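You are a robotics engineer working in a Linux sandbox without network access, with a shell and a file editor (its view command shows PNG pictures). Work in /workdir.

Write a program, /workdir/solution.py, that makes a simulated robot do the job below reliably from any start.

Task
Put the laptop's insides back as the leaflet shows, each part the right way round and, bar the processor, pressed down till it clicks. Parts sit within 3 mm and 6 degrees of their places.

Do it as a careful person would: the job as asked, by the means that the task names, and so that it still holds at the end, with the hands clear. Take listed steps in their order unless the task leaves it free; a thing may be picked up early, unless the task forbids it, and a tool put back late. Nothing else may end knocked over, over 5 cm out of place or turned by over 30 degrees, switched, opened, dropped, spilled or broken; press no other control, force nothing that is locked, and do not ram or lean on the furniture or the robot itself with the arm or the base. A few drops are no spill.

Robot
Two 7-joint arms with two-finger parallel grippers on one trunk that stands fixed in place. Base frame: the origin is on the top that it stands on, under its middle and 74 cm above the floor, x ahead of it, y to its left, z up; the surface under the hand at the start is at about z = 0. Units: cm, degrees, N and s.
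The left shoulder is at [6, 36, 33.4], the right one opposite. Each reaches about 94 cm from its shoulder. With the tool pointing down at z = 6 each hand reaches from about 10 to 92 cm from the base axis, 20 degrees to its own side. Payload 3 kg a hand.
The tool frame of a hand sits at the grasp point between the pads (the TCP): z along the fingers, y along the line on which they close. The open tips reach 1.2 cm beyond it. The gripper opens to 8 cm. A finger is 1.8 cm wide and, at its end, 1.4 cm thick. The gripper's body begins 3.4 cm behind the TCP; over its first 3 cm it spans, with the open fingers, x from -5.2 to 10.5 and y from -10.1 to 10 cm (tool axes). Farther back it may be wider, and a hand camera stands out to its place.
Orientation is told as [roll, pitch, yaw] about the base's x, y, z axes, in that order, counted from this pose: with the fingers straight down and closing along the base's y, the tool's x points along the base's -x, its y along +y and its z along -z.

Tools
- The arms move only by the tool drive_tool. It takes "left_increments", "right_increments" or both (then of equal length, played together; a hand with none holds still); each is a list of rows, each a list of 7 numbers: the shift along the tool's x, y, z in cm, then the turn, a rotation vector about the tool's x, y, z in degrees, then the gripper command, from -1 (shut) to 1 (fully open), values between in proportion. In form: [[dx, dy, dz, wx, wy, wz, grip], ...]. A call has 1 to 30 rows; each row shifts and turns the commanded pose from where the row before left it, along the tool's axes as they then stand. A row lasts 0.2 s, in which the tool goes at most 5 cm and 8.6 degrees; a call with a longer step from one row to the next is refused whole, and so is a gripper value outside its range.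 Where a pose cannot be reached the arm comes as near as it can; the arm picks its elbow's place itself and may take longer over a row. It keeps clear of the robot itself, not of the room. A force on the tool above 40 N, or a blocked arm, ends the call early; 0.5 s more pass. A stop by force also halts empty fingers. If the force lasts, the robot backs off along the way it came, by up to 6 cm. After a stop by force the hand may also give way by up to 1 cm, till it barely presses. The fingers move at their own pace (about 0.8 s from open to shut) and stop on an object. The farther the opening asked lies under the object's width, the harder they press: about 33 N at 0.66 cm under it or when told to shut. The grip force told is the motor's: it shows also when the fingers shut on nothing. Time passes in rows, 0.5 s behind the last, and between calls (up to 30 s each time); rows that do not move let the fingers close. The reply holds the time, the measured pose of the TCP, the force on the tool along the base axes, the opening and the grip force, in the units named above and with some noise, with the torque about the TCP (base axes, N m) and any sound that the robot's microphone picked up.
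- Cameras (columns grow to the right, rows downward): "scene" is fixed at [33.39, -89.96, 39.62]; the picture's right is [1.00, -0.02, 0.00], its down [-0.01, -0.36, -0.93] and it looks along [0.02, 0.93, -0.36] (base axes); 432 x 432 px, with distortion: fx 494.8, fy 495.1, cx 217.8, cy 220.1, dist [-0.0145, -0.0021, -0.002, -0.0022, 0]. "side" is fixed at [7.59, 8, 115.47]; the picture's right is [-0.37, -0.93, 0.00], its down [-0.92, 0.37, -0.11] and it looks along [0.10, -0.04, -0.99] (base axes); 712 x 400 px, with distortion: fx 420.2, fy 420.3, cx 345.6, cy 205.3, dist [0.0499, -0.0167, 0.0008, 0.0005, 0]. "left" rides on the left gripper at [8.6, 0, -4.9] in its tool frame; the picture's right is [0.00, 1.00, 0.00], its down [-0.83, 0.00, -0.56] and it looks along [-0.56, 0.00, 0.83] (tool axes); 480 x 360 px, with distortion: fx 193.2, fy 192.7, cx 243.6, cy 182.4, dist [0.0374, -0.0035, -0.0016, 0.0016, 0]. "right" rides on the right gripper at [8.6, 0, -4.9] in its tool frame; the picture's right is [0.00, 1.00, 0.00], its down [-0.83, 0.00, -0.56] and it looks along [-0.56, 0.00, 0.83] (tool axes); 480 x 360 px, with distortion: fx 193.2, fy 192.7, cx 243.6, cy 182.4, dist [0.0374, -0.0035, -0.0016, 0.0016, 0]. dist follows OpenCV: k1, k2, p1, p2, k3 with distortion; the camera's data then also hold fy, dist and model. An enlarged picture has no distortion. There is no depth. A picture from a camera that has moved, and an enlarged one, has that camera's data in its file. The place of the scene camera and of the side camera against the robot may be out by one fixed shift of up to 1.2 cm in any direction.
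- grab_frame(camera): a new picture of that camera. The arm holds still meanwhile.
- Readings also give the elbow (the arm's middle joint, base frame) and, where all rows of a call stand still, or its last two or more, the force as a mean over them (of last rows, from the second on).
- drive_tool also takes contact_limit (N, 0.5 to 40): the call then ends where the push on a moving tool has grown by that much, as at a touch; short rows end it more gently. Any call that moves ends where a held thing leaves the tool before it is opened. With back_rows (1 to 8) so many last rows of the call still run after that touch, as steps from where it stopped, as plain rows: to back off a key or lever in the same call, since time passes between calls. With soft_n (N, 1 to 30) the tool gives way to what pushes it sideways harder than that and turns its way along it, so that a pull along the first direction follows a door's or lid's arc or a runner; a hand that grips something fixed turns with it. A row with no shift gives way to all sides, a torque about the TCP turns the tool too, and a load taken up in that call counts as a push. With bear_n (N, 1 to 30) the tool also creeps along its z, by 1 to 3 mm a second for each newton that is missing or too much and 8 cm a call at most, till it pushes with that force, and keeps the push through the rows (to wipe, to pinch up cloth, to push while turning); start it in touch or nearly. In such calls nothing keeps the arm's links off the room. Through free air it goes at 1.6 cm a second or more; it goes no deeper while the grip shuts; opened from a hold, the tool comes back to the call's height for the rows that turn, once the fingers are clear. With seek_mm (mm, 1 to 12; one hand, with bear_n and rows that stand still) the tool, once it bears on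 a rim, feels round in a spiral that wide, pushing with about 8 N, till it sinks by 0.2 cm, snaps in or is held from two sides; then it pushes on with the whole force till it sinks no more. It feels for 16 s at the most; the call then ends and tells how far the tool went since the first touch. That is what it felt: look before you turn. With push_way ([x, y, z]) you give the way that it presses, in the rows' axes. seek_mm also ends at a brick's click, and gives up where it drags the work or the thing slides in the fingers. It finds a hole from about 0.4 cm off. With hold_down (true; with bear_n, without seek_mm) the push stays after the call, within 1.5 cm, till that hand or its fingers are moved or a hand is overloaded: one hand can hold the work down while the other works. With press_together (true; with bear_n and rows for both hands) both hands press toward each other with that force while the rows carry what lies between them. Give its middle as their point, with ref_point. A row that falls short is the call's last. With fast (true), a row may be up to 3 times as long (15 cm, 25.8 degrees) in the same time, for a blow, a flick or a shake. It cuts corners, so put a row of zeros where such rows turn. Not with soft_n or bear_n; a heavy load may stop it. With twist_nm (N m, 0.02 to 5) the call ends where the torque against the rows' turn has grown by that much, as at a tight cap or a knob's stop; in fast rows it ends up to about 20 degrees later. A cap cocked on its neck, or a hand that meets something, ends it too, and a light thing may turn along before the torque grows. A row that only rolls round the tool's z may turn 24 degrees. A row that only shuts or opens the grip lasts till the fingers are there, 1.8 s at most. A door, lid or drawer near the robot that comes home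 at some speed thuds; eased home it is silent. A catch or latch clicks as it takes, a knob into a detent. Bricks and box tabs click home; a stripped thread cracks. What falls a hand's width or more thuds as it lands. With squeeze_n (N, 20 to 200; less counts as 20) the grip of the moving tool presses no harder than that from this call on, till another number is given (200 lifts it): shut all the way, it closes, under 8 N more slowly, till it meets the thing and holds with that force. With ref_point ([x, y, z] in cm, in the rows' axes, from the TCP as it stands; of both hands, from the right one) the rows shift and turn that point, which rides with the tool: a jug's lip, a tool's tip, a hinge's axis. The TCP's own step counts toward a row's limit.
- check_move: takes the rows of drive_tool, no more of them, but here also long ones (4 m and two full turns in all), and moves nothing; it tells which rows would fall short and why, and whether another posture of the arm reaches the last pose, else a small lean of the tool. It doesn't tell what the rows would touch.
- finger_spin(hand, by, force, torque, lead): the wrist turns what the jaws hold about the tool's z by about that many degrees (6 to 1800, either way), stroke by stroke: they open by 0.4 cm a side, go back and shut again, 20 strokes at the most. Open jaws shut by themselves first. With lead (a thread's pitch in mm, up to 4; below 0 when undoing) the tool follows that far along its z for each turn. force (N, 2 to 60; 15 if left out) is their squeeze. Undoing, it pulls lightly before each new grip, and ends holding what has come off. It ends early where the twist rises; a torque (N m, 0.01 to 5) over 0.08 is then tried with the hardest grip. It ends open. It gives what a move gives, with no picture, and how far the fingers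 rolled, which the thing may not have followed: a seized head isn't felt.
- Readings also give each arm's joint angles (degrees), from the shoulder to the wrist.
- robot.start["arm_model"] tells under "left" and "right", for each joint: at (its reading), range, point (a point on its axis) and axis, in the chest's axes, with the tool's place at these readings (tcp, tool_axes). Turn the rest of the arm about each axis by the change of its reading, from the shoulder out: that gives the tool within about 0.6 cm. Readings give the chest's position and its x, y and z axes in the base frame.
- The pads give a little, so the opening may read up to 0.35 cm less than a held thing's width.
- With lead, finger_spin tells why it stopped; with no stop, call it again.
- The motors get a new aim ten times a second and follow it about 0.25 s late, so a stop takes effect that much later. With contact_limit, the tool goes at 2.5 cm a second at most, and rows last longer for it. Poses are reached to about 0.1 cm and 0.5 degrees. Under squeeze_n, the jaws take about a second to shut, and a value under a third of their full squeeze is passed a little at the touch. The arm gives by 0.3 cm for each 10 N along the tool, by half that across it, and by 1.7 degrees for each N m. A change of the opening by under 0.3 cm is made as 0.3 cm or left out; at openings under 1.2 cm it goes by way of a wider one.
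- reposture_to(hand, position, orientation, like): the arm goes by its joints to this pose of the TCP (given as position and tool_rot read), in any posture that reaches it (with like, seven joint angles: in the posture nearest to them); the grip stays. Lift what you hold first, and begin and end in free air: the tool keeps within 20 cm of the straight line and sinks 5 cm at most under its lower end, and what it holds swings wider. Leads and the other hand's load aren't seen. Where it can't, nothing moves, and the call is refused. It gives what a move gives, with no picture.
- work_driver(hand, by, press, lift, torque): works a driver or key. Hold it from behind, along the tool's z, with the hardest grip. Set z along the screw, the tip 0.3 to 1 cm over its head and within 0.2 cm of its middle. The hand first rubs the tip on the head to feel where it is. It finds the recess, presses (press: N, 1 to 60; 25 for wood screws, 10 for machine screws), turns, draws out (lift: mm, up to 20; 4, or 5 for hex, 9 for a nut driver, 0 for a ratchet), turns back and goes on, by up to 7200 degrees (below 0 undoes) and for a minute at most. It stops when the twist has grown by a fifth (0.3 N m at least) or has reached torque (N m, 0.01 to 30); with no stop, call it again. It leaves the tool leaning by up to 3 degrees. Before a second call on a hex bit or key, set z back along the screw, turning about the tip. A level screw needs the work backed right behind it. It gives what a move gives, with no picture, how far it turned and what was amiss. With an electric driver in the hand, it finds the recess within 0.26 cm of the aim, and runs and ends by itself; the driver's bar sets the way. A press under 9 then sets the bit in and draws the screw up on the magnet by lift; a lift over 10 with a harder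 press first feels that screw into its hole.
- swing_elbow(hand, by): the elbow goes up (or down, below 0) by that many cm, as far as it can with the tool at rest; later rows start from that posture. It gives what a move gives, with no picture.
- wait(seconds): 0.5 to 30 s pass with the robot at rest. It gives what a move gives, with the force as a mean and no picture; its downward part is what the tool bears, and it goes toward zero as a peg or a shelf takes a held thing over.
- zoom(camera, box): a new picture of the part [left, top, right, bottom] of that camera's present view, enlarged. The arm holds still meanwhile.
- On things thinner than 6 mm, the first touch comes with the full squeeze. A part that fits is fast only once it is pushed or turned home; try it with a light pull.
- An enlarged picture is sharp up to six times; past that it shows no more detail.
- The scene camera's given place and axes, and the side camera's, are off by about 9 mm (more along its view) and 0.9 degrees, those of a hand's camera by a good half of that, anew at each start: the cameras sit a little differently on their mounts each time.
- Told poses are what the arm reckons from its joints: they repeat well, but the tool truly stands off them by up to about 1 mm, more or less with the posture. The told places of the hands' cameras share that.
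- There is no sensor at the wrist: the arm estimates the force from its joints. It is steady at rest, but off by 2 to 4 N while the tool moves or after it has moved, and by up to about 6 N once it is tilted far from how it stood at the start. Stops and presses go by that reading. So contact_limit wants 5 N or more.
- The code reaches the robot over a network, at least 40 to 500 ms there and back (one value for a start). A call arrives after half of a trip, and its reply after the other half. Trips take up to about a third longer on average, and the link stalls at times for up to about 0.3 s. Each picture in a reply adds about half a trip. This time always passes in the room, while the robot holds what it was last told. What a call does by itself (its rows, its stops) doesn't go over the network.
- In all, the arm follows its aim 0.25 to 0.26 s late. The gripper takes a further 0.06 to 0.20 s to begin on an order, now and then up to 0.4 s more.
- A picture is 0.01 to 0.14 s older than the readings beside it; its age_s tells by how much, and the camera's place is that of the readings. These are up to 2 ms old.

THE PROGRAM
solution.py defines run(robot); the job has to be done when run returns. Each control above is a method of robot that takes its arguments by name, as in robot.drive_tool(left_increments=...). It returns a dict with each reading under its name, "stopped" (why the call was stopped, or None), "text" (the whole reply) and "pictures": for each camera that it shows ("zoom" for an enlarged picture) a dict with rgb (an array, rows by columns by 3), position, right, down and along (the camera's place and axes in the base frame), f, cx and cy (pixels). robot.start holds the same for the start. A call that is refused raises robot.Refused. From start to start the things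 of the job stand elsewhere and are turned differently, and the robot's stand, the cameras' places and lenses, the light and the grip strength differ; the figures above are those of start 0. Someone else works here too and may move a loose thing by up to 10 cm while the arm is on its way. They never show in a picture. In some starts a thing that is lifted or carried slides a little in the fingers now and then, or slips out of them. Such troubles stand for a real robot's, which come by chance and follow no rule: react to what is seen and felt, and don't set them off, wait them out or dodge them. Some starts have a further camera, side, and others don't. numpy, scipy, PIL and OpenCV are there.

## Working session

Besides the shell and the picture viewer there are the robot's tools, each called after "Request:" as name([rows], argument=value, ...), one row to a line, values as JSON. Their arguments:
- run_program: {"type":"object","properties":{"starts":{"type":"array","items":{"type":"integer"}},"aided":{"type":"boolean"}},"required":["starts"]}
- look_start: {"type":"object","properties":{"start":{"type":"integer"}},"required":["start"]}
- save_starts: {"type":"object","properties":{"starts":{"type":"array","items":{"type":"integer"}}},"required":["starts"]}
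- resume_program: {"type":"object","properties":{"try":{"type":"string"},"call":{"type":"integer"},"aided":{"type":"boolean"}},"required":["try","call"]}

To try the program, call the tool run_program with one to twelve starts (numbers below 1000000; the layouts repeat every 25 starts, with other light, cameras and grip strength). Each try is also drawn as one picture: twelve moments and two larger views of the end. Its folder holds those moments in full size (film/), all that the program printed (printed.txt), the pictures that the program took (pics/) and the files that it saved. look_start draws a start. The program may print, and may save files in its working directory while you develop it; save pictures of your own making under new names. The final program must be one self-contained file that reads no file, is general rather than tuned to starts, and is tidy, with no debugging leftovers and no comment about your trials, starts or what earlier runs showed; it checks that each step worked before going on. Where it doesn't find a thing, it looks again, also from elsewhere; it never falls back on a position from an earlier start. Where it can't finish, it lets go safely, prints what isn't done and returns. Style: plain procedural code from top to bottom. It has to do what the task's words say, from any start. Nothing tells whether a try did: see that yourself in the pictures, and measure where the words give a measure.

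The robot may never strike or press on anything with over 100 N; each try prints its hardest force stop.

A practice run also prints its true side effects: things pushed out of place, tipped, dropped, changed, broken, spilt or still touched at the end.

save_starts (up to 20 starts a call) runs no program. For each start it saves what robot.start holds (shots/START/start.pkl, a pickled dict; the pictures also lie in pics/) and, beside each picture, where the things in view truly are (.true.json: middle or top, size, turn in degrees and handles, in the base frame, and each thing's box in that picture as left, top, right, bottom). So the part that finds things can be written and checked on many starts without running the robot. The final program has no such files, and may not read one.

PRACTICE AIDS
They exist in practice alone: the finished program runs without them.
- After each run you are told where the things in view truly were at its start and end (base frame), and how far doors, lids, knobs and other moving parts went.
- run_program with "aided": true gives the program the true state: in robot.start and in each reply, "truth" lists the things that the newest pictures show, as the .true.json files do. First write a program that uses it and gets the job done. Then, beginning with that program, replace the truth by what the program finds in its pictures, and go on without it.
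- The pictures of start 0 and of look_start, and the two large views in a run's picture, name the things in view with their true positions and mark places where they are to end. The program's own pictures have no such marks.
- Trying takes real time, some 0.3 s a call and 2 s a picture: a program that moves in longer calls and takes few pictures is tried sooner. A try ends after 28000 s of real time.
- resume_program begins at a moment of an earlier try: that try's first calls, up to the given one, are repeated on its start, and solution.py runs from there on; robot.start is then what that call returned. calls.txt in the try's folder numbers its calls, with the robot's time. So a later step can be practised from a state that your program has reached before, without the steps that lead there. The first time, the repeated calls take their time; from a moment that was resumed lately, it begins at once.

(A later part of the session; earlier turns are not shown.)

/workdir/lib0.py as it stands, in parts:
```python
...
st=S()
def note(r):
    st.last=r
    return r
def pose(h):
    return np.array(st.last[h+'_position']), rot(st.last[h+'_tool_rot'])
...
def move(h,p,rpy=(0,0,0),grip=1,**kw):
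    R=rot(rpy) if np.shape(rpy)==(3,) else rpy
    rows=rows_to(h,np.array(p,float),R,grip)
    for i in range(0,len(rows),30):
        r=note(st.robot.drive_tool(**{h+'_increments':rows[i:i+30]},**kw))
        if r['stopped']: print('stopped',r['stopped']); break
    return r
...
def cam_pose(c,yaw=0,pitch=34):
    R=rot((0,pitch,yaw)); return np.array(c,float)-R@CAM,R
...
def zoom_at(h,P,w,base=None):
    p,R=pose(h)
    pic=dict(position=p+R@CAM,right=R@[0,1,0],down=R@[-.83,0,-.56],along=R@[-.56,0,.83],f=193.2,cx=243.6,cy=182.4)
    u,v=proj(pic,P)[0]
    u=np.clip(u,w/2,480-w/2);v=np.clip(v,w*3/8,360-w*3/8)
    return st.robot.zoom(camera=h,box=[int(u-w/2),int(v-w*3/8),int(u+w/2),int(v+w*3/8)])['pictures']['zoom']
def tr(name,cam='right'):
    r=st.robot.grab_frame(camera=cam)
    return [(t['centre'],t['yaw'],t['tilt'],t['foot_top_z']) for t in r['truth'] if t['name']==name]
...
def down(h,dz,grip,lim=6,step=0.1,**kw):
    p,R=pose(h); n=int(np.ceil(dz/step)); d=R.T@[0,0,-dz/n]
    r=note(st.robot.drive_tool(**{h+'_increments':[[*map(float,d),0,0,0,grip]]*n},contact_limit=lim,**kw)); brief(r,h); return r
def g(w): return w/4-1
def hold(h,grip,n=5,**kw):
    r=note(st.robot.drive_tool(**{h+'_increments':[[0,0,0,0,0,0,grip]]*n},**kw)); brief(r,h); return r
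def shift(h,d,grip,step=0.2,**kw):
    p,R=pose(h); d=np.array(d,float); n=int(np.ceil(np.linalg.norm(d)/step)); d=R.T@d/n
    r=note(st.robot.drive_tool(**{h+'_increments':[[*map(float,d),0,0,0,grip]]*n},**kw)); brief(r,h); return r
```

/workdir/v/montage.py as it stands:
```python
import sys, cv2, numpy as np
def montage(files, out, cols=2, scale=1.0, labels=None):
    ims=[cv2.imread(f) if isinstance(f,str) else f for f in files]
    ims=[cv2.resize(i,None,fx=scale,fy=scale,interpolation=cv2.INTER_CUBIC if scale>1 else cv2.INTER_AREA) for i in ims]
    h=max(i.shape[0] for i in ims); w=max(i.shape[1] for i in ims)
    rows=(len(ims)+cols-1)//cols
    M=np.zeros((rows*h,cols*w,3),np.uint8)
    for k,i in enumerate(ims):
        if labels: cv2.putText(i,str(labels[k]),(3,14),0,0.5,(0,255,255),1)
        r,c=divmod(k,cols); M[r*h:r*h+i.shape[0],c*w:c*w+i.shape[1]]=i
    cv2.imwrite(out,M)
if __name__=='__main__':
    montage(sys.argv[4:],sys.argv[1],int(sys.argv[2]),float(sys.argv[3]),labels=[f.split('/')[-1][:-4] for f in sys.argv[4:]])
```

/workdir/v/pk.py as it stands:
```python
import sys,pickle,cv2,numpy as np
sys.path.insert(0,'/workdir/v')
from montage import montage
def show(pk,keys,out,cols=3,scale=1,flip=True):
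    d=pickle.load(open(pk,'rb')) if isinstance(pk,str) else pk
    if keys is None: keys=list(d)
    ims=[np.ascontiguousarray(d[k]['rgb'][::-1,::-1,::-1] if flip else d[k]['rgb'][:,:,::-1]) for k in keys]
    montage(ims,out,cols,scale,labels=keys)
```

Request:
run_program(starts=[9], aided=true)

```text
start 9: the program ran to its end; ended at 35 s after 29 calls; force stops 0; side effects: none; picture: runs/010_start9/film.png
truly, at the start (base frame, cm): processor middle [41.8, 11.4, 1.1], turned -125.0 degrees; main board middle [45.9, 33.5, 1.7], turned -90.0 degrees; cooling fan middle [21.8, 34.6, 1.1], turned 158.0 degrees; hard drive middle [44.1, 52.3, 0.4], turned -131.0 degrees; flat battery middle [51.2, -36.0, 0.7], turned -118.0 degrees; speaker middle [40.0, -18.9, 1.1], turned -90.0 degrees; speaker middle [38.9, -22.7, 1.4], turned -90.0 degrees; lid hinge middle [41.0, -46.2, 0.6], turned -173.0 degrees; lid hinge middle [34.5, -15.0, 0.8], turned -92.0 degrees; power jack middle [31.1, 51.0, 0.6], turned -22.0 degrees; port board middle [36.2, -30.1, 1.0], turned -75.0 degrees; memory stick middle [24.6, -20.0, 1.0], turned -90.0 degrees; memory stick middle [24.6, -30.2, 1.0], turned -90.0 degrees; radio card middle [31.4, -25.0, 1.0], turned -90.0 degrees; coin cell middle [27.7, -37.1, 0.4], turned -108.0 degrees; heat sink middle [26.4, 14.0, 1.3], turned -11.0 degrees
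truly, at the end (base frame, cm): processor middle [41.8, 11.4, 1.1], turned -125.0 degrees; main board middle [45.9, 33.5, 1.7], turned -90.0 degrees; cooling fan middle [21.8, 34.6, 1.1], turned 158.0 degrees; hard drive middle [44.1, 52.3, 0.4], turned -131.0 degrees; flat battery middle [51.2, -36.0, 0.7], turned -118.0 degrees; speaker middle [40.0, -18.9, 1.1], turned -90.0 degrees; speaker middle [38.9, -22.7, 1.4], turned -90.0 degrees; lid hinge middle [41.0, -46.2, 0.6], turned -173.0 degrees; lid hinge middle [34.5, -15.0, 0.8], turned -92.0 degrees; power jack middle [31.1, 51.0, 0.6], turned -22.0 degrees; port board middle [36.2, -30.1, 1.0], turned -75.0 degrees; memory stick middle [24.6, -20.0, 1.0], turned -90.0 degrees; memory stick middle [24.6, -30.2, 1.0], turned -90.0 degrees; radio card middle [31.4, -25.0, 1.0], turned -90.0 degrees; coin cell middle [27.7, -37.1, 0.4], turned -108.0 degrees; heat sink middle [26.4, 14.0, 1.3], turned -11.0 degrees
14.1 [41.78, 11.38, 2.45] [0.0, 0.2, -34.9] F [-1.4, -0.1, 1.2] w 2.94 0.1 stopped in row 14 (right  []
15.1 [41.79, 11.39, 2.45] [0.0, 0.2, -34.9] F [-1.7, -0.4, 3.4] w 2.97 0.3  []
16.8 [41.81, 11.39, 2.45] [0.0, 0.1, -35.4] F [-2.4, 0.6, 2.8] w 2.57 0.1  []
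18.5 [41.81, 11.36, 2.45] [0.0, 0.0, -35.0] F [-2.3, 0.2, 3.4] w 2.13 0.1  []
20.8 [41.83, 11.38, 2.44] [0.0, 0.0, -35.0] F [-0.9, 2.1, 2.9] w 1.84 0.0  []
22.6 [41.82, 11.38, 2.44] [0.0, 0.0, -35.0] F [-1.6, 1.8, 3.5] w 1.54 0.2  []
24.4 [41.81, 11.36, 2.44] [0.0, 0.0, -35.0] F [-2.9, 0.8, 2.7] w 1.24 0.4  []
26.8 [41.78, 11.36, 2.46] [0.2, 0.4, -35.0] F [-2.0, 1.5, -0.2] w 1.24 0.1 stopped in row 3 (right h []
28.8 [41.78, 11.35, 2.48] [0.2, 0.4, -35.0] F [-2.4, 0.8, -1.1] w 0.51 0.3  []
30.5 [41.78, 11.35, 2.48] [0.2, 0.4, -35.0] F [-2.2, 1.0, -1.4] w 0.0 22.1  []
33.7 [41.79, 11.39, 4.41] [0.2, 0.4, -35.0] F [-0.7, 0.5, -0.9] w 0.0 21.7  []
[([41.8, 11.4, 1.1], -125.0, 0, [0.9, 1.2])]
```

```bash
cd /workdir; python3 -c "
import sys,glob; sys.path.insert(0,'v')
from pk import *
show(sorted(glob.glob('runs/*/ex1.pkl'))[-1],None,'v/m1.png',4,0.9)
"
```

```text
(no output)
```

View /workdir/v/m1.png

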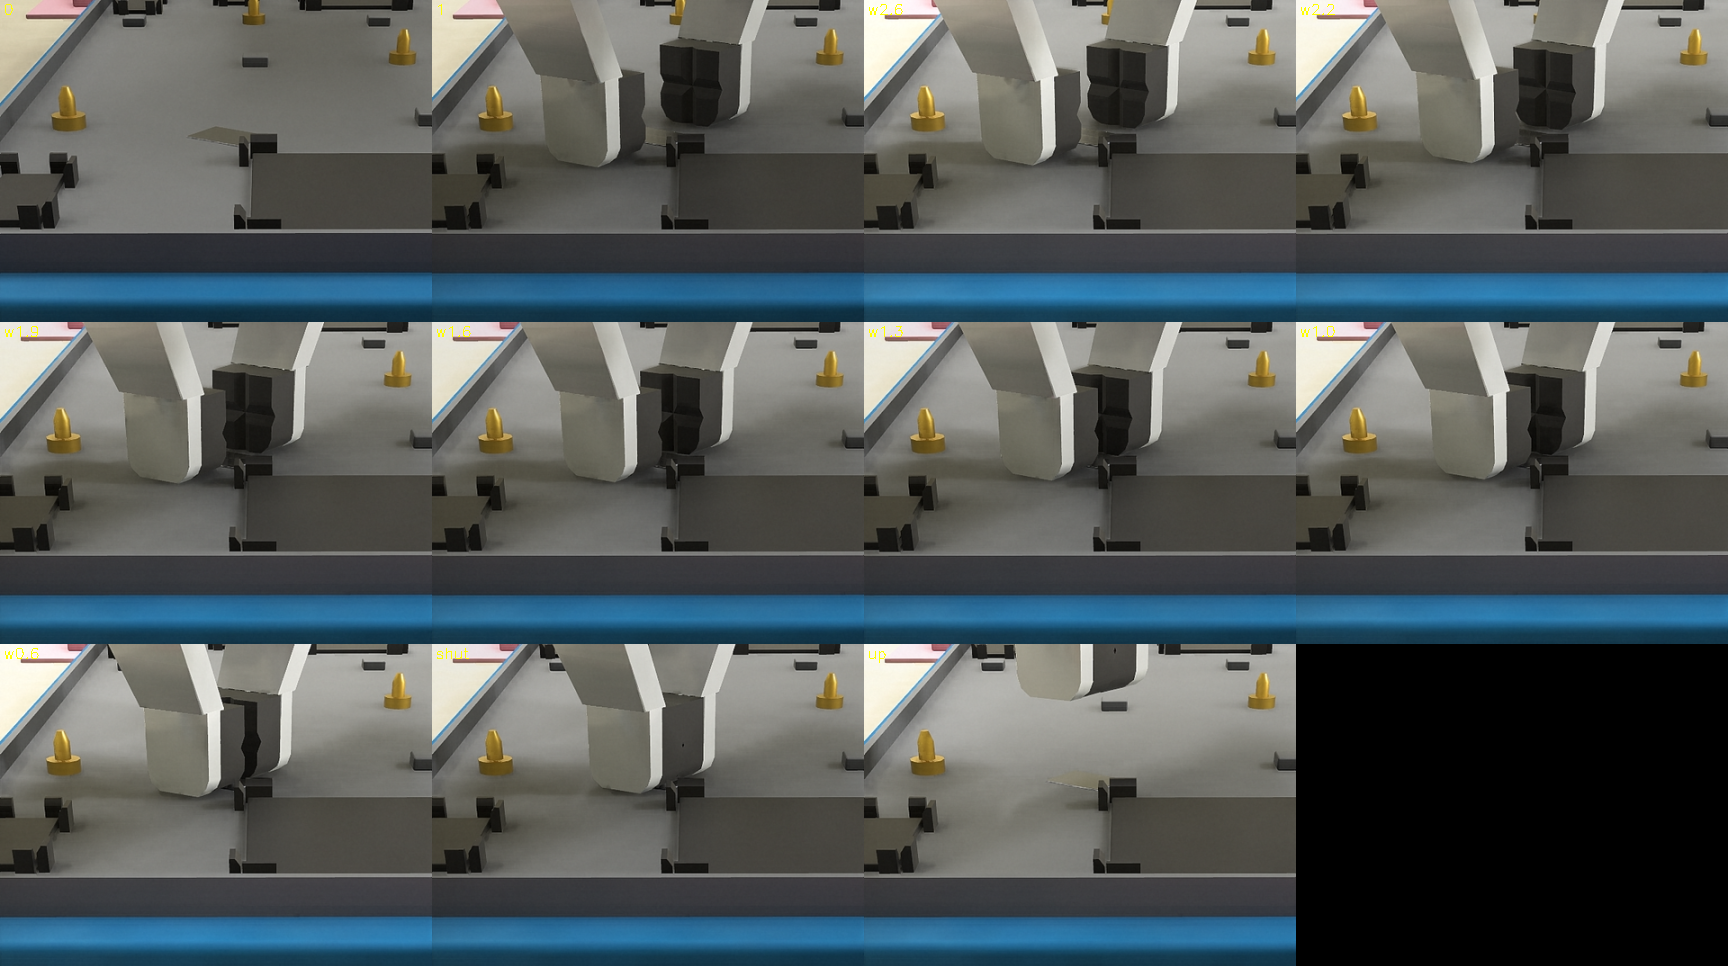

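```bash
cd /workdir; cat > ex1.py <<'E'
def run(robot):
    st.robot=robot; note(robot.start)
    out={}
    c=[t['centre'] for t in robot.start['truth'] if t['name']=='processor'][0]
    h='right'
    p,R=pose('left'); move('left',[p[0],p[1]+15,p[2]+3])
    p,R=pose(h); move(h,[p[0]-5,p[1],p[2]+3])
    move(h,[40,c[1],25])
    move(h,*cam_pose([c[0],c[1],15]))
    out['top']=zoom_at(h,c,110)
    move(h,[c[0]-2,c[1],6],(0,0,0))
    out['obl']=zoom_at(h,c,110)
    pickle.dump(out,open('ex1.pkl','wb'))
E
cat lib0.py ex1.py > solution.py
```

```text
(no output)
```

Request:
run_program(starts=[2,4,12,16,17,24,18,6], aided=true)

```text
start 2: the program ran to its end; ended at 10 s after 7 calls; force stops 0; side effects: none; picture: runs/011_start2/film.png
truly, at the start (base frame, cm): processor middle [42.4, -31.4, 1.0], turned 97.0 degrees; main board middle [46.9, 18.1, 1.7], turned 108.0 degrees; cooling fan middle [17.5, -25.0, 0.6], turned -175.0 degrees; hard drive middle [12.7, -6.2, 0.4], turned -62.0 degrees; flat battery middle [50.2, -40.8, 1.2], turned 92.0 degrees; speaker middle [38.9, -37.5, 1.4], turned -90.0 degrees; speaker middle [40.7, -46.5, 0.8], turned -100.0 degrees; lid hinge middle [14.8, -57.2, 0.6], turned -54.0 degrees; lid hinge middle [25.3, -56.8, 0.8], turned -152.0 degrees; power jack middle [19.4, -0.9, 0.6], turned -92.0 degrees; port board middle [40.3, -54.6, 1.3], turned -105.0 degrees; memory stick middle [24.6, -40.0, 1.0], turned -90.0 degrees; memory stick middle [24.6, -50.2, 1.0], turned -90.0 degrees; radio card middle [31.5, -43.6, 0.9], turned -95.0 degrees; coin cell middle [33.1, -55.2, 0.4], turned -83.0 degrees; heat sink middle [19.0, 28.7, 0.9], turned 11.0 degrees
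truly, at the end (base frame, cm): processor middle [42.4, -31.4, 1.0], turned 97.0 degrees; main board middle [46.9, 18.1, 1.7], turned 108.0 degrees; cooling fan middle [17.5, -25.0, 0.6], turned -175.0 degrees; hard drive middle [12.7, -6.2, 0.4], turned -62.0 degrees; flat battery middle [50.2, -40.8, 1.2], turned 92.0 degrees; speaker middle [38.9, -37.5, 1.4], turned -90.0 degrees; speaker middle [40.7, -46.5, 0.8], turned -100.0 degrees; lid hinge middle [14.8, -57.2, 0.6], turned -54.0 degrees; lid hinge middle [25.3, -56.8, 0.8], turned -152.0 degrees; power jack middle [19.4, -0.9, 0.6], turned -92.0 degrees; port board middle [40.3, -54.6, 1.3], turned -105.0 degrees; memory stick middle [24.6, -40.0, 1.0], turned -90.0 degrees; memory stick middle [24.6, -50.2, 1.0], turned -90.0 degrees; radio card middle [31.5, -43.6, 0.9], turned -95.0 degrees; coin cell middle [33.1, -55.2, 0.4], turned -83.0 degrees; heat sink middle [19.0, 28.7, 0.9], turned 11.0 degrees

start 4: the program ran to its end; ended at 9 s after 7 calls; force stops 0; side effects: none; picture: runs/011_start4/film.png
truly, at the start (base frame, cm): processor middle [25.6, -20.7, 1.1], turned -116.0 degrees; main board middle [51.0, 31.4, 1.6], turned -96.0 degrees; cooling fan middle [21.2, -12.4, 1.1], turned 64.0 degrees; hard drive middle [22.2, 27.0, 1.0], turned 29.0 degrees; flat battery middle [52.7, -42.3, 1.0], turned -59.0 degrees; speaker middle [38.9, -27.5, 1.4], turned -90.0 degrees; speaker middle [38.8, -34.5, 0.8], turned -92.0 degrees; lid hinge middle [47.9, -29.9, 1.4], turned 10.0 degrees; lid hinge middle [32.3, -30.0, 1.3], turned -157.0 degrees; power jack middle [30.3, 17.8, 0.8], turned -32.0 degrees; port board middle [31.4, -41.5, 1.3], turned -90.0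 degrees; memory stick middle [24.6, -30.0, 1.0], turned -90.0 degrees; memory stick middle [24.6, -40.2, 1.0], turned -90.0 degrees; radio card middle [31.4, -35.0, 1.0], turned -90.0 degrees; coin cell middle [35.9, -47.3, 0.4], turned -72.0 degrees; heat sink middle [14.7, 1.7, 0.9], turned 57.0 degrees
truly, at the end (base frame, cm): processor middle [25.6, -20.7, 1.1], turned -116.0 degrees; main board middle [51.0, 31.4, 1.6], turned -96.0 degrees; cooling fan middle [21.2, -12.4, 1.1], turned 64.0 degrees; hard drive middle [22.2, 27.0, 1.0], turned 29.0 degrees; flat battery middle [52.7, -42.3, 1.0], turned -59.0 degrees; speaker middle [38.9, -27.5, 1.4], turned -90.0 degrees; speaker middle [38.8, -34.5, 0.8], turned -92.0 degrees; lid hinge middle [47.9, -29.9, 1.4], turned 10.0 degrees; lid hinge middle [32.3, -30.0, 1.3], turned -157.0 degrees; power jack middle [30.3, 17.8, 0.8], turned -32.0 degrees; port board middle [31.4, -41.5, 1.3], turned -90.0 degrees; memory stick middle [24.6, -30.0, 1.0], turned -90.0 degrees; memory stick middle [24.6, -40.2, 1.0], turned -90.0 degrees; radio card middle [31.4, -35.0, 1.0], turned -90.0 degrees; coin cell middle [35.9, -47.3, 0.4], turned -72.0 degrees; heat sink middle [14.7, 1.7, 0.9], turned 57.0 degrees

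start 12: the program ran to its end; ended at 10 s after 7 calls; force stops 0; side effects: none; picture: runs/011_start12/film.png
truly, at the start (base frame, cm): processor middle [29.9, -13.5, 1.1], turned 58.0 degrees; main board middle [46.7, 28.3, 2.2], turned 96.0 degrees; cooling fan middle [26.4, 39.9, 1.4], turned -158.0 degrees; hard drive middle [40.1, 54.5, 0.4], turned -30.0 degrees; flat battery middle [53.8, -21.8, 1.0], turned -174.0 degrees; speaker middle [38.9, -17.5, 1.4], turned -90.0 degrees; speaker middle [39.2, -22.8, 1.4], turned -90.0 degrees; lid hinge middle [15.2, -11.6, 0.6], turned -23.0 degrees; lid hinge middle [16.2, -5.4, 0.6], turned 21.0 degrees; power jack middle [35.7, 39.3, 0.8], turned -109.0 degrees; port board middle [38.1, -29.5, 1.3], turned -112.0 degrees; memory stick middle [24.6, -20.0, 1.0], turned -90.0 degrees; memory stick middle [24.6, -28.6, 1.0], turned -88.0 degrees; radio card middle [31.4, -25.0, 1.0], turned -90.0 degrees; coin cell middle [25.5, -36.8, 0.4], turned -90.0 degrees; heat sink middle [18.1, 12.5, 1.2], turned -38.0 degrees
truly, at the end (base frame, cm): processor middle [29.9, -13.5, 1.1], turned 58.0 degrees; main board middle [46.7, 28.3, 2.2], turned 96.0 degrees; cooling fan middle [26.4, 39.9, 1.4], turned -158.0 degrees; hard drive middle [40.1, 54.5, 0.4], turned -30.0 degrees; flat battery middle [53.8, -21.8, 1.0], turned -174.0 degrees; speaker middle [38.9, -17.5, 1.4], turned -90.0 degrees; speaker middle [39.2, -22.8, 1.4], turned -90.0 degrees; lid hinge middle [15.2, -11.6, 0.6], turned -23.0 degrees; lid hinge middle [16.2, -5.4, 0.6], turned 21.0 degrees; power jack middle [35.7, 39.3, 0.8], turned -109.0 degrees; port board middle [38.1, -29.5, 1.3], turned -112.0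 degrees; memory stick middle [24.6, -20.0, 1.0], turned -90.0 degrees; memory stick middle [24.6, -28.6, 1.0], turned -88.0 degrees; radio card middle [31.4, -25.0, 1.0], turned -90.0 degrees; coin cell middle [25.5, -36.8, 0.4], turned -90.0 degrees; heat sink middle [18.1, 12.5, 1.2], turned -38.0 degrees

start 16: the program ran to its end; ended at 10 s after 7 calls; force stops 0; side effects: none; picture: runs/011_start16/film.png
truly, at the start (base frame, cm): processor middle [41.6, -30.8, 1.0], turned -103.0 degrees; main board middle [39.2, 28.0, 1.4], turned 110.0 degrees; cooling fan middle [19.0, -2.4, 0.6], turned 61.0 degrees; hard drive middle [23.0, 14.8, 1.1], turned 172.0 degrees; flat battery middle [51.8, -51.8, 1.1], turned -2.0 degrees; speaker middle [38.9, -37.5, 1.4], turned -90.0 degrees; speaker middle [38.5, -41.1, 0.8], turned -92.0 degrees; lid hinge middle [51.3, -26.4, 0.6], turned 73.0 degrees; lid hinge middle [15.3, -60.8, 0.6], turned -104.0 degrees; power jack middle [13.2, 22.4, 0.6], turned 62.0 degrees; port board middle [31.4, -51.5, 1.3], turned -90.0 degrees; memory stick middle [24.6, -40.0, 1.0], turned -90.0 degrees; memory stick middle [36.8, -50.0, 0.8], turned -88.0 degrees; radio card middle [31.4, -45.0, 1.0], turned -90.0 degrees; coin cell middle [29.3, -56.1, 0.4], turned -111.0 degrees; heat sink middle [17.9, -11.5, 1.2], turned -18.0 degrees
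truly, at the end (base frame, cm): processor middle [41.6, -30.8, 1.0], turned -103.0 degrees; main board middle [39.2, 28.0, 1.4], turned 110.0 degrees; cooling fan middle [19.0, -2.4, 0.6], turned 61.0 degrees; hard drive middle [23.0, 14.8, 1.1], turned 172.0 degrees; flat battery middle [51.8, -51.8, 1.1], turned -2.0 degrees; speaker middle [38.9, -37.5, 1.4], turned -90.0 degrees; speaker middle [38.5, -41.1, 0.8], turned -92.0 degrees; lid hinge middle [51.3, -26.4, 0.6], turned 73.0 degrees; lid hinge middle [15.3, -60.8, 0.6], turned -104.0 degrees; power jack middle [13.2, 22.4, 0.6], turned 62.0 degrees; port board middle [31.4, -51.5, 1.3], turned -90.0 degrees; memory stick middle [24.6, -40.0, 1.0], turned -90.0 degrees; memory stick middle [36.8, -50.0, 0.8], turned -88.0 degrees; radio card middle [31.4, -45.0, 1.0], turned -90.0 degrees; coin cell middle [29.3, -56.1, 0.4], turned -111.0 degrees; heat sink middle [17.9, -11.5, 1.2], turned -18.0 degrees

start 17: the program ran to its end; ended at 9 s after 7 calls; force stops 0; side effects: none; picture: runs/011_start17/film.png
truly, at the start (base frame, cm): processor middle [24.7, -25.2, 1.1], turned -156.0 degrees; main board middle [48.0, 26.7, 1.3], turned -170.0 degrees; cooling fan middle [12.7, -17.2, 0.6], turned -72.0 degrees; hard drive middle [16.6, 5.0, 0.4], turned 114.0 degrees; flat battery middle [40.3, -59.9, 0.9], turned -98.0 degrees; speaker middle [40.3, -39.1, 1.0], turned -84.0 degrees; speaker middle [40.6, -44.3, 0.8], turned -91.0 degrees; lid hinge middle [49.6, -54.6, 0.8], turned 88.0 degrees; lid hinge middle [49.5, -32.5, 0.6], turned -106.0 degrees; power jack middle [57.6, 9.4, 0.6], turned 75.0 degrees; port board middle [37.8, -49.0, 1.3], turned -84.0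 degrees; memory stick middle [24.6, -40.0, 1.0], turned -90.0 degrees; memory stick middle [24.6, -50.2, 1.0], turned -90.0 degrees; radio card middle [31.4, -45.0, 1.0], turned -90.0 degrees; coin cell middle [27.9, -56.7, 0.4], turned -105.0 degrees; heat sink middle [22.5, 21.5, 1.1], turned -164.0 degrees
truly, at the end (base frame, cm): processor middle [24.7, -25.2, 1.1], turned -156.0 degrees; main board middle [48.0, 26.7, 1.3], turned -170.0 degrees; cooling fan middle [12.7, -17.2, 0.6], turned -72.0 degrees; hard drive middle [16.6, 5.0, 0.4], turned 114.0 degrees; flat battery middle [40.3, -59.9, 0.9], turned -98.0 degrees; speaker middle [40.3, -39.1, 1.0], turned -84.0 degrees; speaker middle [40.6, -44.3, 0.8], turned -91.0 degrees; lid hinge middle [49.6, -54.6, 0.8], turned 88.0 degrees; lid hinge middle [49.5, -32.5, 0.6], turned -106.0 degrees; power jack middle [57.6, 9.4, 0.6], turned 75.0 degrees; port board middle [37.8, -49.0, 1.3], turned -84.0 degrees; memory stick middle [24.6, -40.0, 1.0], turned -90.0 degrees; memory stick middle [24.6, -50.2, 1.0], turned -90.0 degrees; radio card middle [31.4, -45.0, 1.0], turned -90.0 degrees; coin cell middle [27.9, -56.7, 0.4], turned -105.0 degrees; heat sink middle [22.5, 21.5, 1.1], turned -164.0 degrees

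start 24: the program ran to its end; ended at 11 s after 7 calls; force stops 0; side effects: none; picture: runs/011_start24/film.png
truly, at the start (base frame, cm): processor middle [31.0, -32.7, 1.1], turned 77.0 degrees; main board middle [48.6, 25.3, 1.4], turned 89.0 degrees; cooling fan middle [30.7, 7.8, 1.1], turned 83.0 degrees; hard drive middle [19.1, 22.9, 0.5], turned 165.0 degrees; flat battery middle [47.1, -52.1, 1.2], turned -20.0 degrees; speaker middle [38.9, -37.5, 1.4], turned -90.0 degrees; speaker middle [39.6, -41.1, 1.1], turned -98.0 degrees; lid hinge middle [8.9, -46.9, 0.6], turned 102.0 degrees; lid hinge middle [16.7, -47.5, 0.6], turned 35.0 degrees; power jack middle [58.1, 11.3, 0.6], turned -49.0 degrees; port board middle [31.4, -51.5, 1.3], turned -90.0 degrees; memory stick middle [24.6, -40.0, 1.0], turned -90.0 degrees; memory stick middle [24.6, -50.2, 1.0], turned -90.0 degrees; radio card middle [31.3, -44.2, 1.0], turned -90.0 degrees; coin cell middle [34.6, -56.5, 0.4], turned -113.0 degrees; heat sink middle [22.9, -8.5, 0.9], turned 93.0 degrees
truly, at the end (base frame, cm): processor middle [31.0, -32.7, 1.1], turned 77.0 degrees; main board middle [48.6, 25.3, 1.4], turned 89.0 degrees; cooling fan middle [30.7, 7.8, 1.1], turned 83.0 degrees; hard drive middle [19.1, 22.9, 0.5], turned 165.0 degrees; flat battery middle [47.1, -52.1, 1.2], turned -20.0 degrees; speaker middle [38.9, -37.5, 1.4], turned -90.0 degrees; speaker middle [39.6, -41.1, 1.1], turned -98.0 degrees; lid hinge middle [8.9, -46.9, 0.6], turned 102.0 degrees; lid hinge middle [16.7, -47.5, 0.6], turned 35.0 degrees; power jack middle [58.1, 11.3, 0.6], turned -49.0 degrees; port board middle [31.4, -51.5, 1.3], turned -90.0 degrees; memory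 stick middle [24.6, -40.0, 1.0], turned -90.0 degrees; memory stick middle [24.6, -50.2, 1.0], turned -90.0 degrees; radio card middle [31.3, -44.2, 1.0], turned -90.0 degrees; coin cell middle [34.6, -56.5, 0.4], turned -113.0 degrees; heat sink middle [22.9, -8.5, 0.9], turned 93.0 degrees

start 18: the program ran to its end; ended at 11 s after 7 calls; force stops 0; side effects: none; picture: runs/011_start18/film.png
truly, at the start (base frame, cm): processor middle [28.5, -24.4, 0.9], turned 5.0 degrees; main board middle [50.4, 27.2, 1.7], turned 170.0 degrees; cooling fan middle [30.4, 21.9, 1.1], turned -107.0 degrees; hard drive middle [14.1, 0.1, 0.4], turned 24.0 degrees; flat battery middle [9.7, -16.6, 0.5], turned -82.0 degrees; speaker middle [38.9, -27.5, 1.4], turned -90.0 degrees; speaker middle [38.9, -32.7, 1.4], turned -90.0 degrees; lid hinge middle [64.5, -28.4, 0.6], turned 18.0 degrees; lid hinge middle [26.4, -51.6, 0.6], turned -156.0 degrees; power jack middle [15.9, 12.0, 0.6], turned 161.0 degrees; port board middle [31.4, -41.5, 1.3], turned -90.0 degrees; memory stick middle [24.6, -30.0, 1.0], turned -90.0 degrees; memory stick middle [24.6, -40.2, 1.0], turned -90.0 degrees; radio card middle [31.4, -34.7, 1.0], turned -85.0 degrees; coin cell middle [39.1, -38.9, 1.0], turned -90.0 degrees; heat sink middle [40.7, 43.0, 0.9], turned 161.0 degrees
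truly, at the end (base frame, cm): processor middle [28.5, -24.4, 0.9], turned 5.0 degrees; main board middle [50.4, 27.2, 1.7], turned 170.0 degrees; cooling fan middle [30.4, 21.9, 1.1], turned -107.0 degrees; hard drive middle [14.1, 0.1, 0.4], turned 24.0 degrees; flat battery middle [9.7, -16.6, 0.5], turned -82.0 degrees; speaker middle [38.9, -27.5, 1.4], turned -90.0 degrees; speaker middle [38.9, -32.7, 1.4], turned -90.0 degrees; lid hinge middle [64.5, -28.4, 0.6], turned 18.0 degrees; lid hinge middle [26.4, -51.6, 0.6], turned -156.0 degrees; power jack middle [15.9, 12.0, 0.6], turned 161.0 degrees; port board middle [31.4, -41.5, 1.3], turned -90.0 degrees; memory stick middle [24.6, -30.0, 1.0], turned -90.0 degrees; memory stick middle [24.6, -40.2, 1.0], turned -90.0 degrees; radio card middle [31.4, -34.7, 1.0], turned -85.0 degrees; coin cell middle [39.1, -38.9, 1.0], turned -90.0 degrees; heat sink middle [40.7, 43.0, 0.9], turned 161.0 degrees

start 6: the program ran to its end; ended at 11 s after 7 calls; force stops 0; side effects: none; picture: runs/011_start6/film.png
truly, at the start (base frame, cm): processor middle [22.6, -23.1, 0.8], turned -50.0 degrees; main board middle [48.7, 16.3, 1.7], turned 134.0 degrees; cooling fan middle [24.4, 16.1, 1.4], turned 175.0 degrees; hard drive middle [14.2, -17.3, 0.4], turned -109.0 degrees; flat battery middle [58.6, -46.7, 0.5], turned 96.0 degrees; speaker middle [37.3, -39.2, 1.0], turned -86.0 degrees; speaker middle [38.9, -42.7, 1.4], turned -90.0 degrees; lid hinge middle [50.8, -20.9, 0.6], turned 28.0 degrees; lid hinge middle [8.9, -51.3, 0.6], turned -13.0 degrees; power jack middle [25.1, 23.2, 0.8], turned 85.0 degrees; port board middle [31.4, -51.5, 1.3], turned -90.0 degrees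; memory stick middle [24.6, -40.0, 1.0], turned -90.0 degrees; memory stick middle [24.6, -50.2, 1.0], turned -90.0 degrees; radio card middle [37.7, -49.1, 1.0], turned -115.0 degrees; coin cell middle [28.1, -57.0, 0.4], turned -92.0 degrees; heat sink middle [16.8, 6.9, 1.1], turned 16.0 degrees
truly, at the end (base frame, cm): processor middle [22.6, -23.1, 0.8], turned -50.0 degrees; main board middle [48.7, 16.3, 1.7], turned 134.0 degrees; cooling fan middle [24.4, 16.1, 1.4], turned 175.0 degrees; hard drive middle [14.2, -17.3, 0.4], turned -109.0 degrees; flat battery middle [58.6, -46.7, 0.5], turned 96.0 degrees; speaker middle [37.3, -39.2, 1.0], turned -86.0 degrees; speaker middle [38.9, -42.7, 1.4], turned -90.0 degrees; lid hinge middle [50.8, -20.9, 0.6], turned 28.0 degrees; lid hinge middle [8.9, -51.3, 0.6], turned -13.0 degrees; power jack middle [25.1, 23.2, 0.8], turned 85.0 degrees; port board middle [31.4, -51.5, 1.3], turned -90.0 degrees; memory stick middle [24.6, -40.0, 1.0], turned -90.0 degrees; memory stick middle [24.6, -50.2, 1.0], turned -90.0 degrees; radio card middle [37.7, -49.1, 1.0], turned -115.0 degrees; coin cell middle [28.1, -57.0, 0.4], turned -92.0 degrees; heat sink middle [16.8, 6.9, 1.1], turned 16.0 degrees
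```

```bash
cd /workdir; python3 -c "
import sys,glob; sys.path.insert(0,'v')
from pk import *
D={}
for f in sorted(glob.glob('runs/*/ex1.pkl'))[-8:]:
    d=pickle.load(open(f,'rb'))
    for k in d: D[f.split('/')[1]+k]=d[k]
show(D,None,'v/m1.png',4,0.9)
"
```

```text
(no output)
```

View /workdir/v/m1.png

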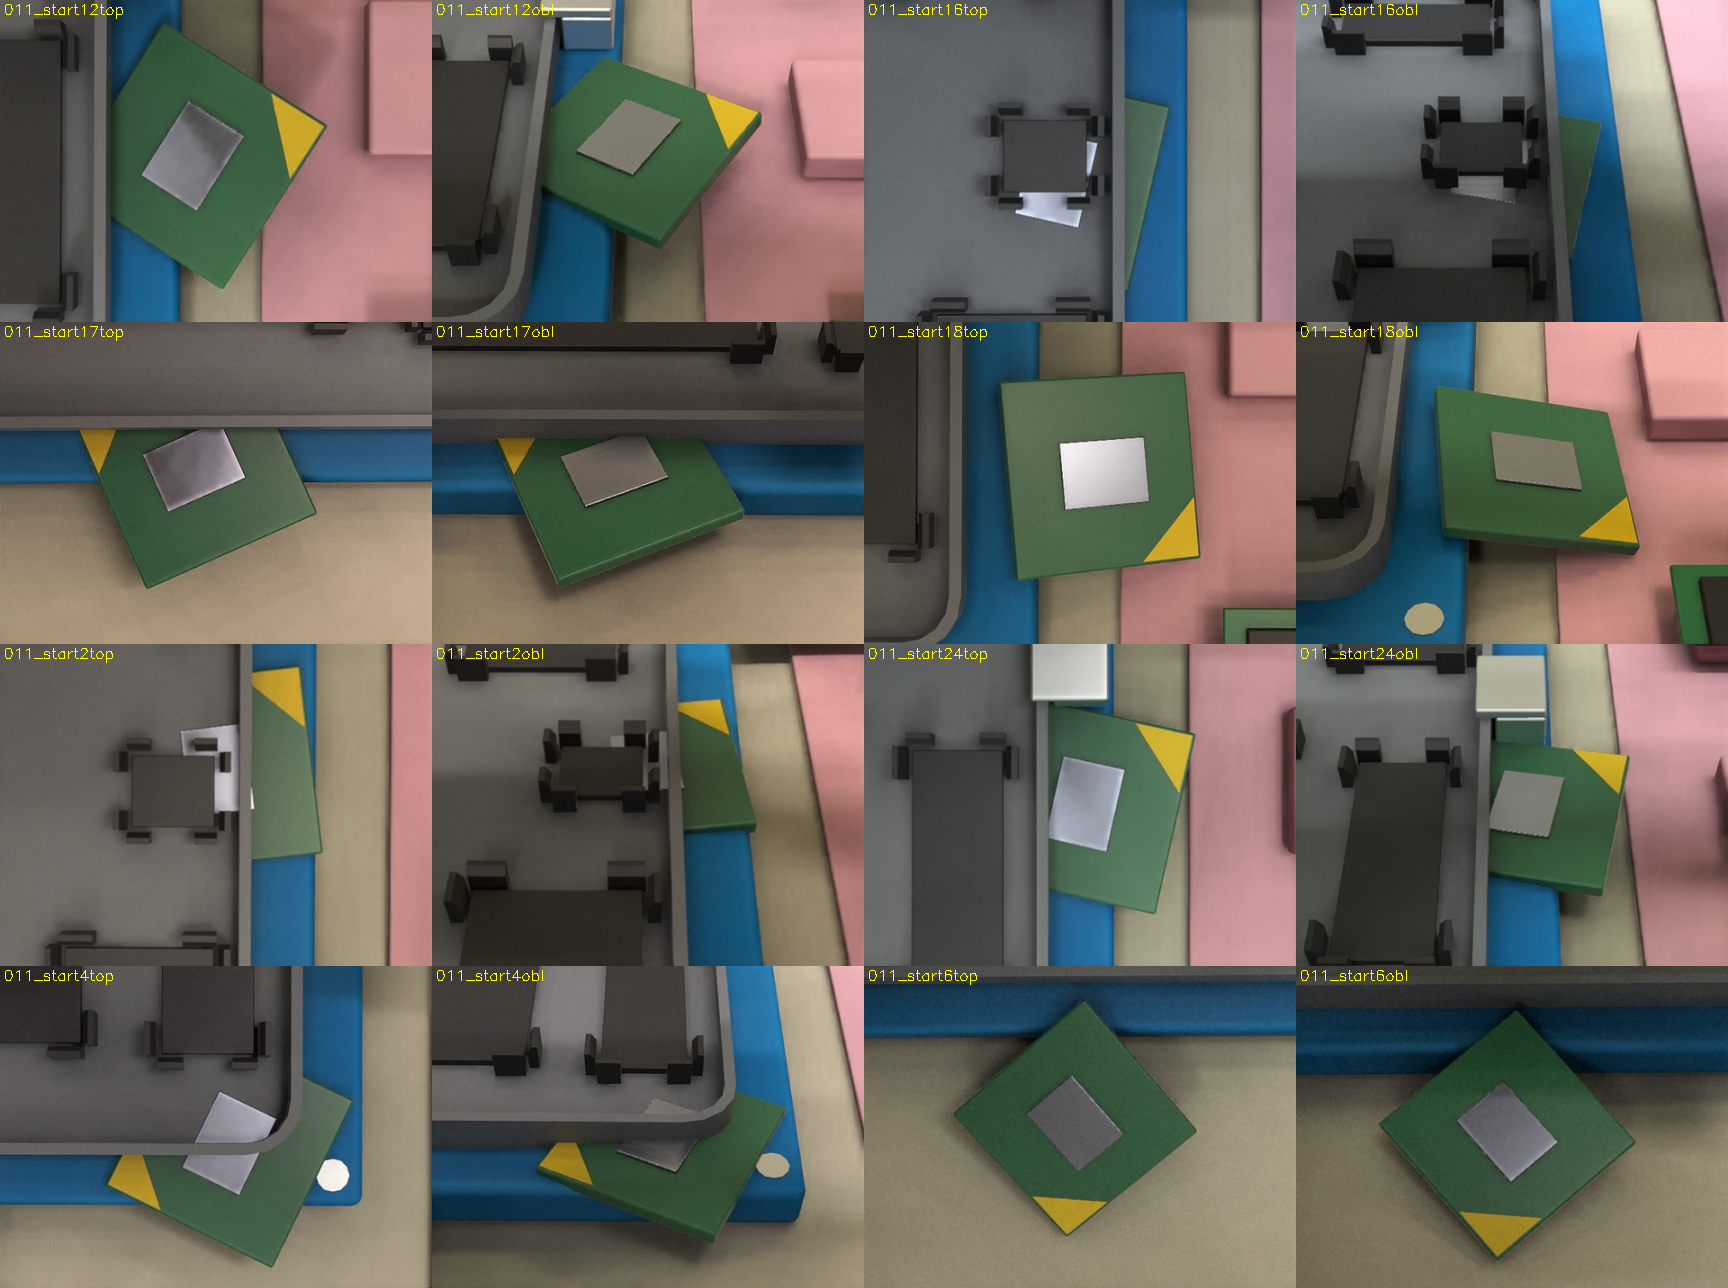

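```bash
cd /workdir
cat > ex1.py <<'E'
def run(robot):
    st.robot=robot; note(robot.start)
    out={}
    t=[t for t in robot.start['truth'] if t['name']=='processor'][0]
    c=np.array(t['centre'])
    h='right'
    p,R=pose('left'); move('left',[p[0],p[1]+15,p[2]+3])
    p,R=pose(h); move(h,[p[0]-5,p[1],p[2]+3])
    move(h,[40,c[1],25])
    if c[0]<27: yaw=24; u=-np.array([np.cos(np.radians(24)),np.sin(np.radians(24)),0]); off=1.0
    else: yaw=58; u=-np.array([np.cos(np.radians(58)),np.sin(np.radians(58)),0]); off=1.1
    q=c+u*off
    move(h,[q[0],q[1],5],(0,0,yaw),g(4.3)); move(h,[q[0],q[1],3.2],(0,0,yaw),g(4.3))
    down(h,1.3,g(4.3),lim=5)
    shift(h,[0,0,0.05],g(4.3))
    hold(h,-1,6)
    out['a']=zoom_at(h,c,140)
    d=np.array([-1,0,0]) if c[0]<27 else np.array([0,-1,0])
    for i in range(10):
        r=shift(h,d*0.15,-1,step=0.05)
        print(tr('processor'))
        if r['stopped']: break
    out['b']=zoom_at(h,c,140)
    pickle.dump(out,open('ex1.pkl','wb'))
E
cat lib0.py ex1.py > solution.py
```

```text
(no output)
```

Request:
run_program(starts=[17,12], aided=true)

```text
start 17: the program ran to its end; ended at 30 s after 30 calls; force stops 0; side effects: none; picture: runs/012_start17/film.png
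truly, at the start (base frame, cm): processor middle [24.7, -25.2, 1.1], turned -156.0 degrees; main board middle [48.0, 26.7, 1.3], turned -170.0 degrees; cooling fan middle [12.7, -17.2, 0.6], turned -72.0 degrees; hard drive middle [16.6, 5.0, 0.4], turned 114.0 degrees; flat battery middle [40.3, -59.9, 0.9], turned -98.0 degrees; speaker middle [40.3, -39.1, 1.0], turned -84.0 degrees; speaker middle [40.6, -44.3, 0.8], turned -91.0 degrees; lid hinge middle [49.6, -54.6, 0.8], turned 88.0 degrees; lid hinge middle [49.5, -32.5, 0.6], turned -106.0 degrees; power jack middle [57.6, 9.4, 0.6], turned 75.0 degrees; port board middle [37.8, -49.0, 1.3], turned -84.0 degrees; memory stick middle [24.6, -40.0, 1.0], turned -90.0 degrees; memory stick middle [24.6, -50.2, 1.0], turned -90.0 degrees; radio card middle [31.4, -45.0, 1.0], turned -90.0 degrees; coin cell middle [27.9, -56.7, 0.4], turned -105.0 degrees; heat sink middle [22.5, 21.5, 1.1], turned -164.0 degrees
truly, at the end (base frame, cm): processor middle [24.7, -25.2, 1.1], turned -156.0 degrees; main board middle [48.0, 26.7, 1.3], turned -170.0 degrees; cooling fan middle [12.7, -17.2, 0.6], turned -72.0 degrees; hard drive middle [16.6, 5.0, 0.4], turned 114.0 degrees; flat battery middle [40.3, -59.9, 0.9], turned -98.0 degrees; speaker middle [40.3, -39.1, 1.0], turned -84.0 degrees; speaker middle [40.6, -44.3, 0.8], turned -91.0 degrees; lid hinge middle [49.6, -54.6, 0.8], turned 88.0 degrees; lid hinge middle [49.5, -32.5, 0.6], turned -106.0 degrees; power jack middle [57.6, 9.4, 0.6], turned 75.0 degrees; port board middle [37.8, -49.0, 1.3], turned -84.0 degrees; memory stick middle [24.6, -40.0, 1.0], turned -90.0 degrees; memory stick middle [24.6, -50.2, 1.0], turned -90.0 degrees; radio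 card middle [31.4, -45.0, 1.0], turned -90.0 degrees; coin cell middle [27.9, -56.7, 0.4], turned -105.0 degrees; heat sink middle [22.5, 21.5, 1.1], turned -164.0 degrees
11.0 [29.6, -25.31, 10.56] [0.2, 0.0, 15.4] F [0.8, -1.2, 1.1] w 4.3 0.0  []
11.8 [29.59, -25.3, 10.68] [0.2, 0.0, 15.4] F [0.8, -2.0, 0.4] w 4.3 0.1  []
14.1 [29.59, -25.31, 10.67] [0.2, 0.0, 15.4] F [0.6, -2.4, 1.7] w 0.0 30.2  []
15.5 [29.52, -25.28, 10.68] [0.2, 0.0, 15.4] F [0.1, -2.8, 1.2] w 0.0 29.5  []
[([24.7, -25.2, 1.1], -156.0, 2, [0.8, 1.3])]
17.2 [29.39, -25.36, 10.65] [0.3, 0.0, 15.4] F [0.5, -1.3, 0.0] w 0.0 30.2  []
[([24.7, -25.2, 1.1], -156.0, 2, [0.8, 1.3])]
18.8 [29.31, -25.35, 10.66] [0.5, 0.5, 15.4] F [1.5, 1.2, 1.3] w 0.0 29.7  []
[([24.7, -25.2, 1.1], -156.0, 2, [0.8, 1.3])]
20.3 [29.31, -25.28, 10.61] [0.5, 0.5, 15.4] F [1.5, 0.4, 1.1] w 0.0 29.9  []
[([24.7, -25.2, 1.1], -156.0, 2, [0.8, 1.3])]
21.9 [29.22, -25.25, 10.6] [0.1, 0.7, 15.4] F [0.9, -0.2, -0.1] w 0.0 29.8  []
[([24.7, -25.2, 1.1], -156.0, 2, [0.8, 1.3])]
23.3 [29.22, -25.25, 10.6] [0.1, 0.7, 15.4] F [1.0, -0.2, -0.1] w 0.0 30.3  []
[([24.7, -25.2, 1.1], -156.0, 2, [0.8, 1.3])]
24.8 [29.13, -25.21, 10.59] [0.1, 0.7, 15.4] F [1.0, 1.3, 0.7] w 0.0 29.6  []
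[([24.7, -25.2, 1.1], -156.0, 2, [0.8, 1.3])]
26.2 [29.13, -25.21, 10.59] [0.1, 0.7, 15.4] F [0.9, 1.3, 0.7] w 0.0 29.2  []
[([24.7, -25.2, 1.1], -156.0, 2, [0.8, 1.3])]
27.7 [29.04, -25.17, 10.58] [0.1, 0.7, 15.4] F [0.5, 0.7, 0.4] w 0.0 29.7  []
[([24.7, -25.2, 1.1], -156.0, 2, [0.8, 1.3])]
29.1 [29.04, -25.17, 10.58] [0.1, 0.8, 15.4] F [0.5, 0.7, 0.3] w 0.0 29.7  []
[([24.7, -25.2, 1.1], -156.0, 2, [0.8, 1.3])]

start 12: the program ran to its end; ended at 32 s after 30 calls; force stops 0; side effects: none; picture: runs/012_start12/film.png
truly, at the start (base frame, cm): processor middle [29.9, -13.5, 1.1], turned 58.0 degrees; main board middle [46.7, 28.3, 2.2], turned 96.0 degrees; cooling fan middle [26.4, 39.9, 1.4], turned -158.0 degrees; hard drive middle [40.1, 54.5, 0.4], turned -30.0 degrees; flat battery middle [53.8, -21.8, 1.0], turned -174.0 degrees; speaker middle [38.9, -17.5, 1.4], turned -90.0 degrees; speaker middle [39.2, -22.8, 1.4], turned -90.0 degrees; lid hinge middle [15.2, -11.6, 0.6], turned -23.0 degrees; lid hinge middle [16.2, -5.4, 0.6], turned 21.0 degrees; power jack middle [35.7, 39.3, 0.8], turned -109.0 degrees; port board middle [38.1, -29.5, 1.3], turned -112.0 degrees; memory stick middle [24.6, -20.0, 1.0], turned -90.0 degrees; memory stick middle [24.6, -28.6, 1.0], turned -88.0 degrees; radio card middle [31.4, -25.0, 1.0], turned -90.0 degrees; coin cell middle [25.5, -36.8, 0.4], turned -90.0 degrees; heat sink middle [18.1, 12.5, 1.2], turned -38.0 degrees
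truly, at the end (base frame, cm): processor middle [29.9, -13.5, 1.1], turned 58.0 degrees; main board middle [46.7, 28.3, 2.2], turned 96.0 degrees; cooling fan middle [26.4, 39.9, 1.4], turned -158.0 degrees; hard drive middle [40.1, 54.5, 0.4], turned -30.0 degrees; flat battery middle [53.8, -21.8, 1.0], turned -174.0 degrees; speaker middle [38.9, -17.5, 1.4], turned -90.0 degrees; speaker middle [39.2, -22.8, 1.4], turned -90.0 degrees; lid hinge middle [15.2, -11.6, 0.6], turned -23.0 degrees; lid hinge middle [16.2, -5.4, 0.6], turned 21.0 degrees; power jack middle [35.7, 39.3, 0.8], turned -109.0 degrees; port board middle [38.1, -29.5, 1.3], turned -112.0 degrees; memory stick middle [24.6, -20.0, 1.0], turned -90.0 degrees; memory stick middle [24.6, -28.6, 1.0], turned -88.0 degrees; radio card middle [31.4, -25.0, 1.0], turned -90.0 degrees; coin cell middle [25.5, -36.8, 0.4], turned -90.0 degrees; heat sink middle [18.1, 12.5, 1.2], turned -38.0 degrees
10.4 [29.34, -14.45, 2.93] [0.1, 0.1, 58.1] F [-0.4, -1.0, 0.8] w 4.3 0.0 stopped in row 5 (right h []
11.4 [29.36, -14.45, 2.94] [0.1, 0.1, 58.1] F [-0.3, -1.0, 0.7] w 4.3 0.1  []
13.9 [29.36, -14.45, 2.93] [0.1, 0.1, 57.7] F [-1.2, 0.8, 1.9] w 0.0 20.9  []
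15.7 [29.41, -14.59, 2.93] [0.1, 0.1, 57.7] F [-0.5, 1.3, 0.1] w 0.0 21.1  []
[([29.9, -13.5, 1.1], 58.0, 4, [0.8, 1.5])]
17.4 [29.38, -14.68, 2.94] [0.1, 0.1, 57.7] F [-1.2, 2.2, 0.2] w 0.0 21.1  []
[([29.9, -13.5, 1.1], 58.0, 4, [0.8, 1.5])]
19.1 [29.4, -14.9, 2.91] [0.1, 0.1, 57.7] F [-2.1, 0.5, -1.2] w 0.0 21.2  []
[([29.9, -13.5, 1.1], 58.0, 4, [0.8, 1.5])]
20.9 [29.47, -15.04, 2.93] [0.1, 0.1, 57.7] F [0.0, 1.3, -0.7] w 0.0 21.0  []
[([29.9, -13.5, 1.1], 58.0, 4, [0.8, 1.5])]
22.8 [29.43, -15.13, 2.93] [0.1, 0.1, 57.7] F [0.0, 0.7, -0.5] w 0.0 21.1  []
[([29.9, -13.5, 1.1], 58.0, 4, [0.8, 1.5])]
24.5 [29.44, -15.34, 2.97] [0.1, 0.1, 57.7] F [-0.3, 1.7, -1.2] w 0.0 21.5  []
[([29.9, -13.5, 1.1], 58.0, 4, [0.8, 1.5])]
26.2 [29.5, -15.46, 2.97] [0.1, 0.1, 57.6] F [-1.6, 2.5, 0.1] w 0.0 21.0  []
[([29.9, -13.5, 1.1], 58.0, 4, [0.8, 1.5])]
28.0 [29.41, -15.65, 2.96] [0.1, 0.1, 57.6] F [1.1, 1.0, -0.8] w 0.0 21.2  []
[([29.9, -13.5, 1.1], 58.0, 4, [0.8, 1.5])]
29.8 [29.52, -15.8, 2.96] [0.1, 0.1, 57.7] F [1.3, 1.8, -1.2] w 0.0 20.9  []
[([29.9, -13.5, 1.1], 58.0, 4, [0.8, 1.5])]
31.5 [29.55, -15.9, 2.96] [0.1, 0.1, 57.7] F [-1.6, 1.4, -0.8] w 0.0 21.8  []
[([29.9, -13.5, 1.1], 58.0, 4, [0.8, 1.5])]
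```

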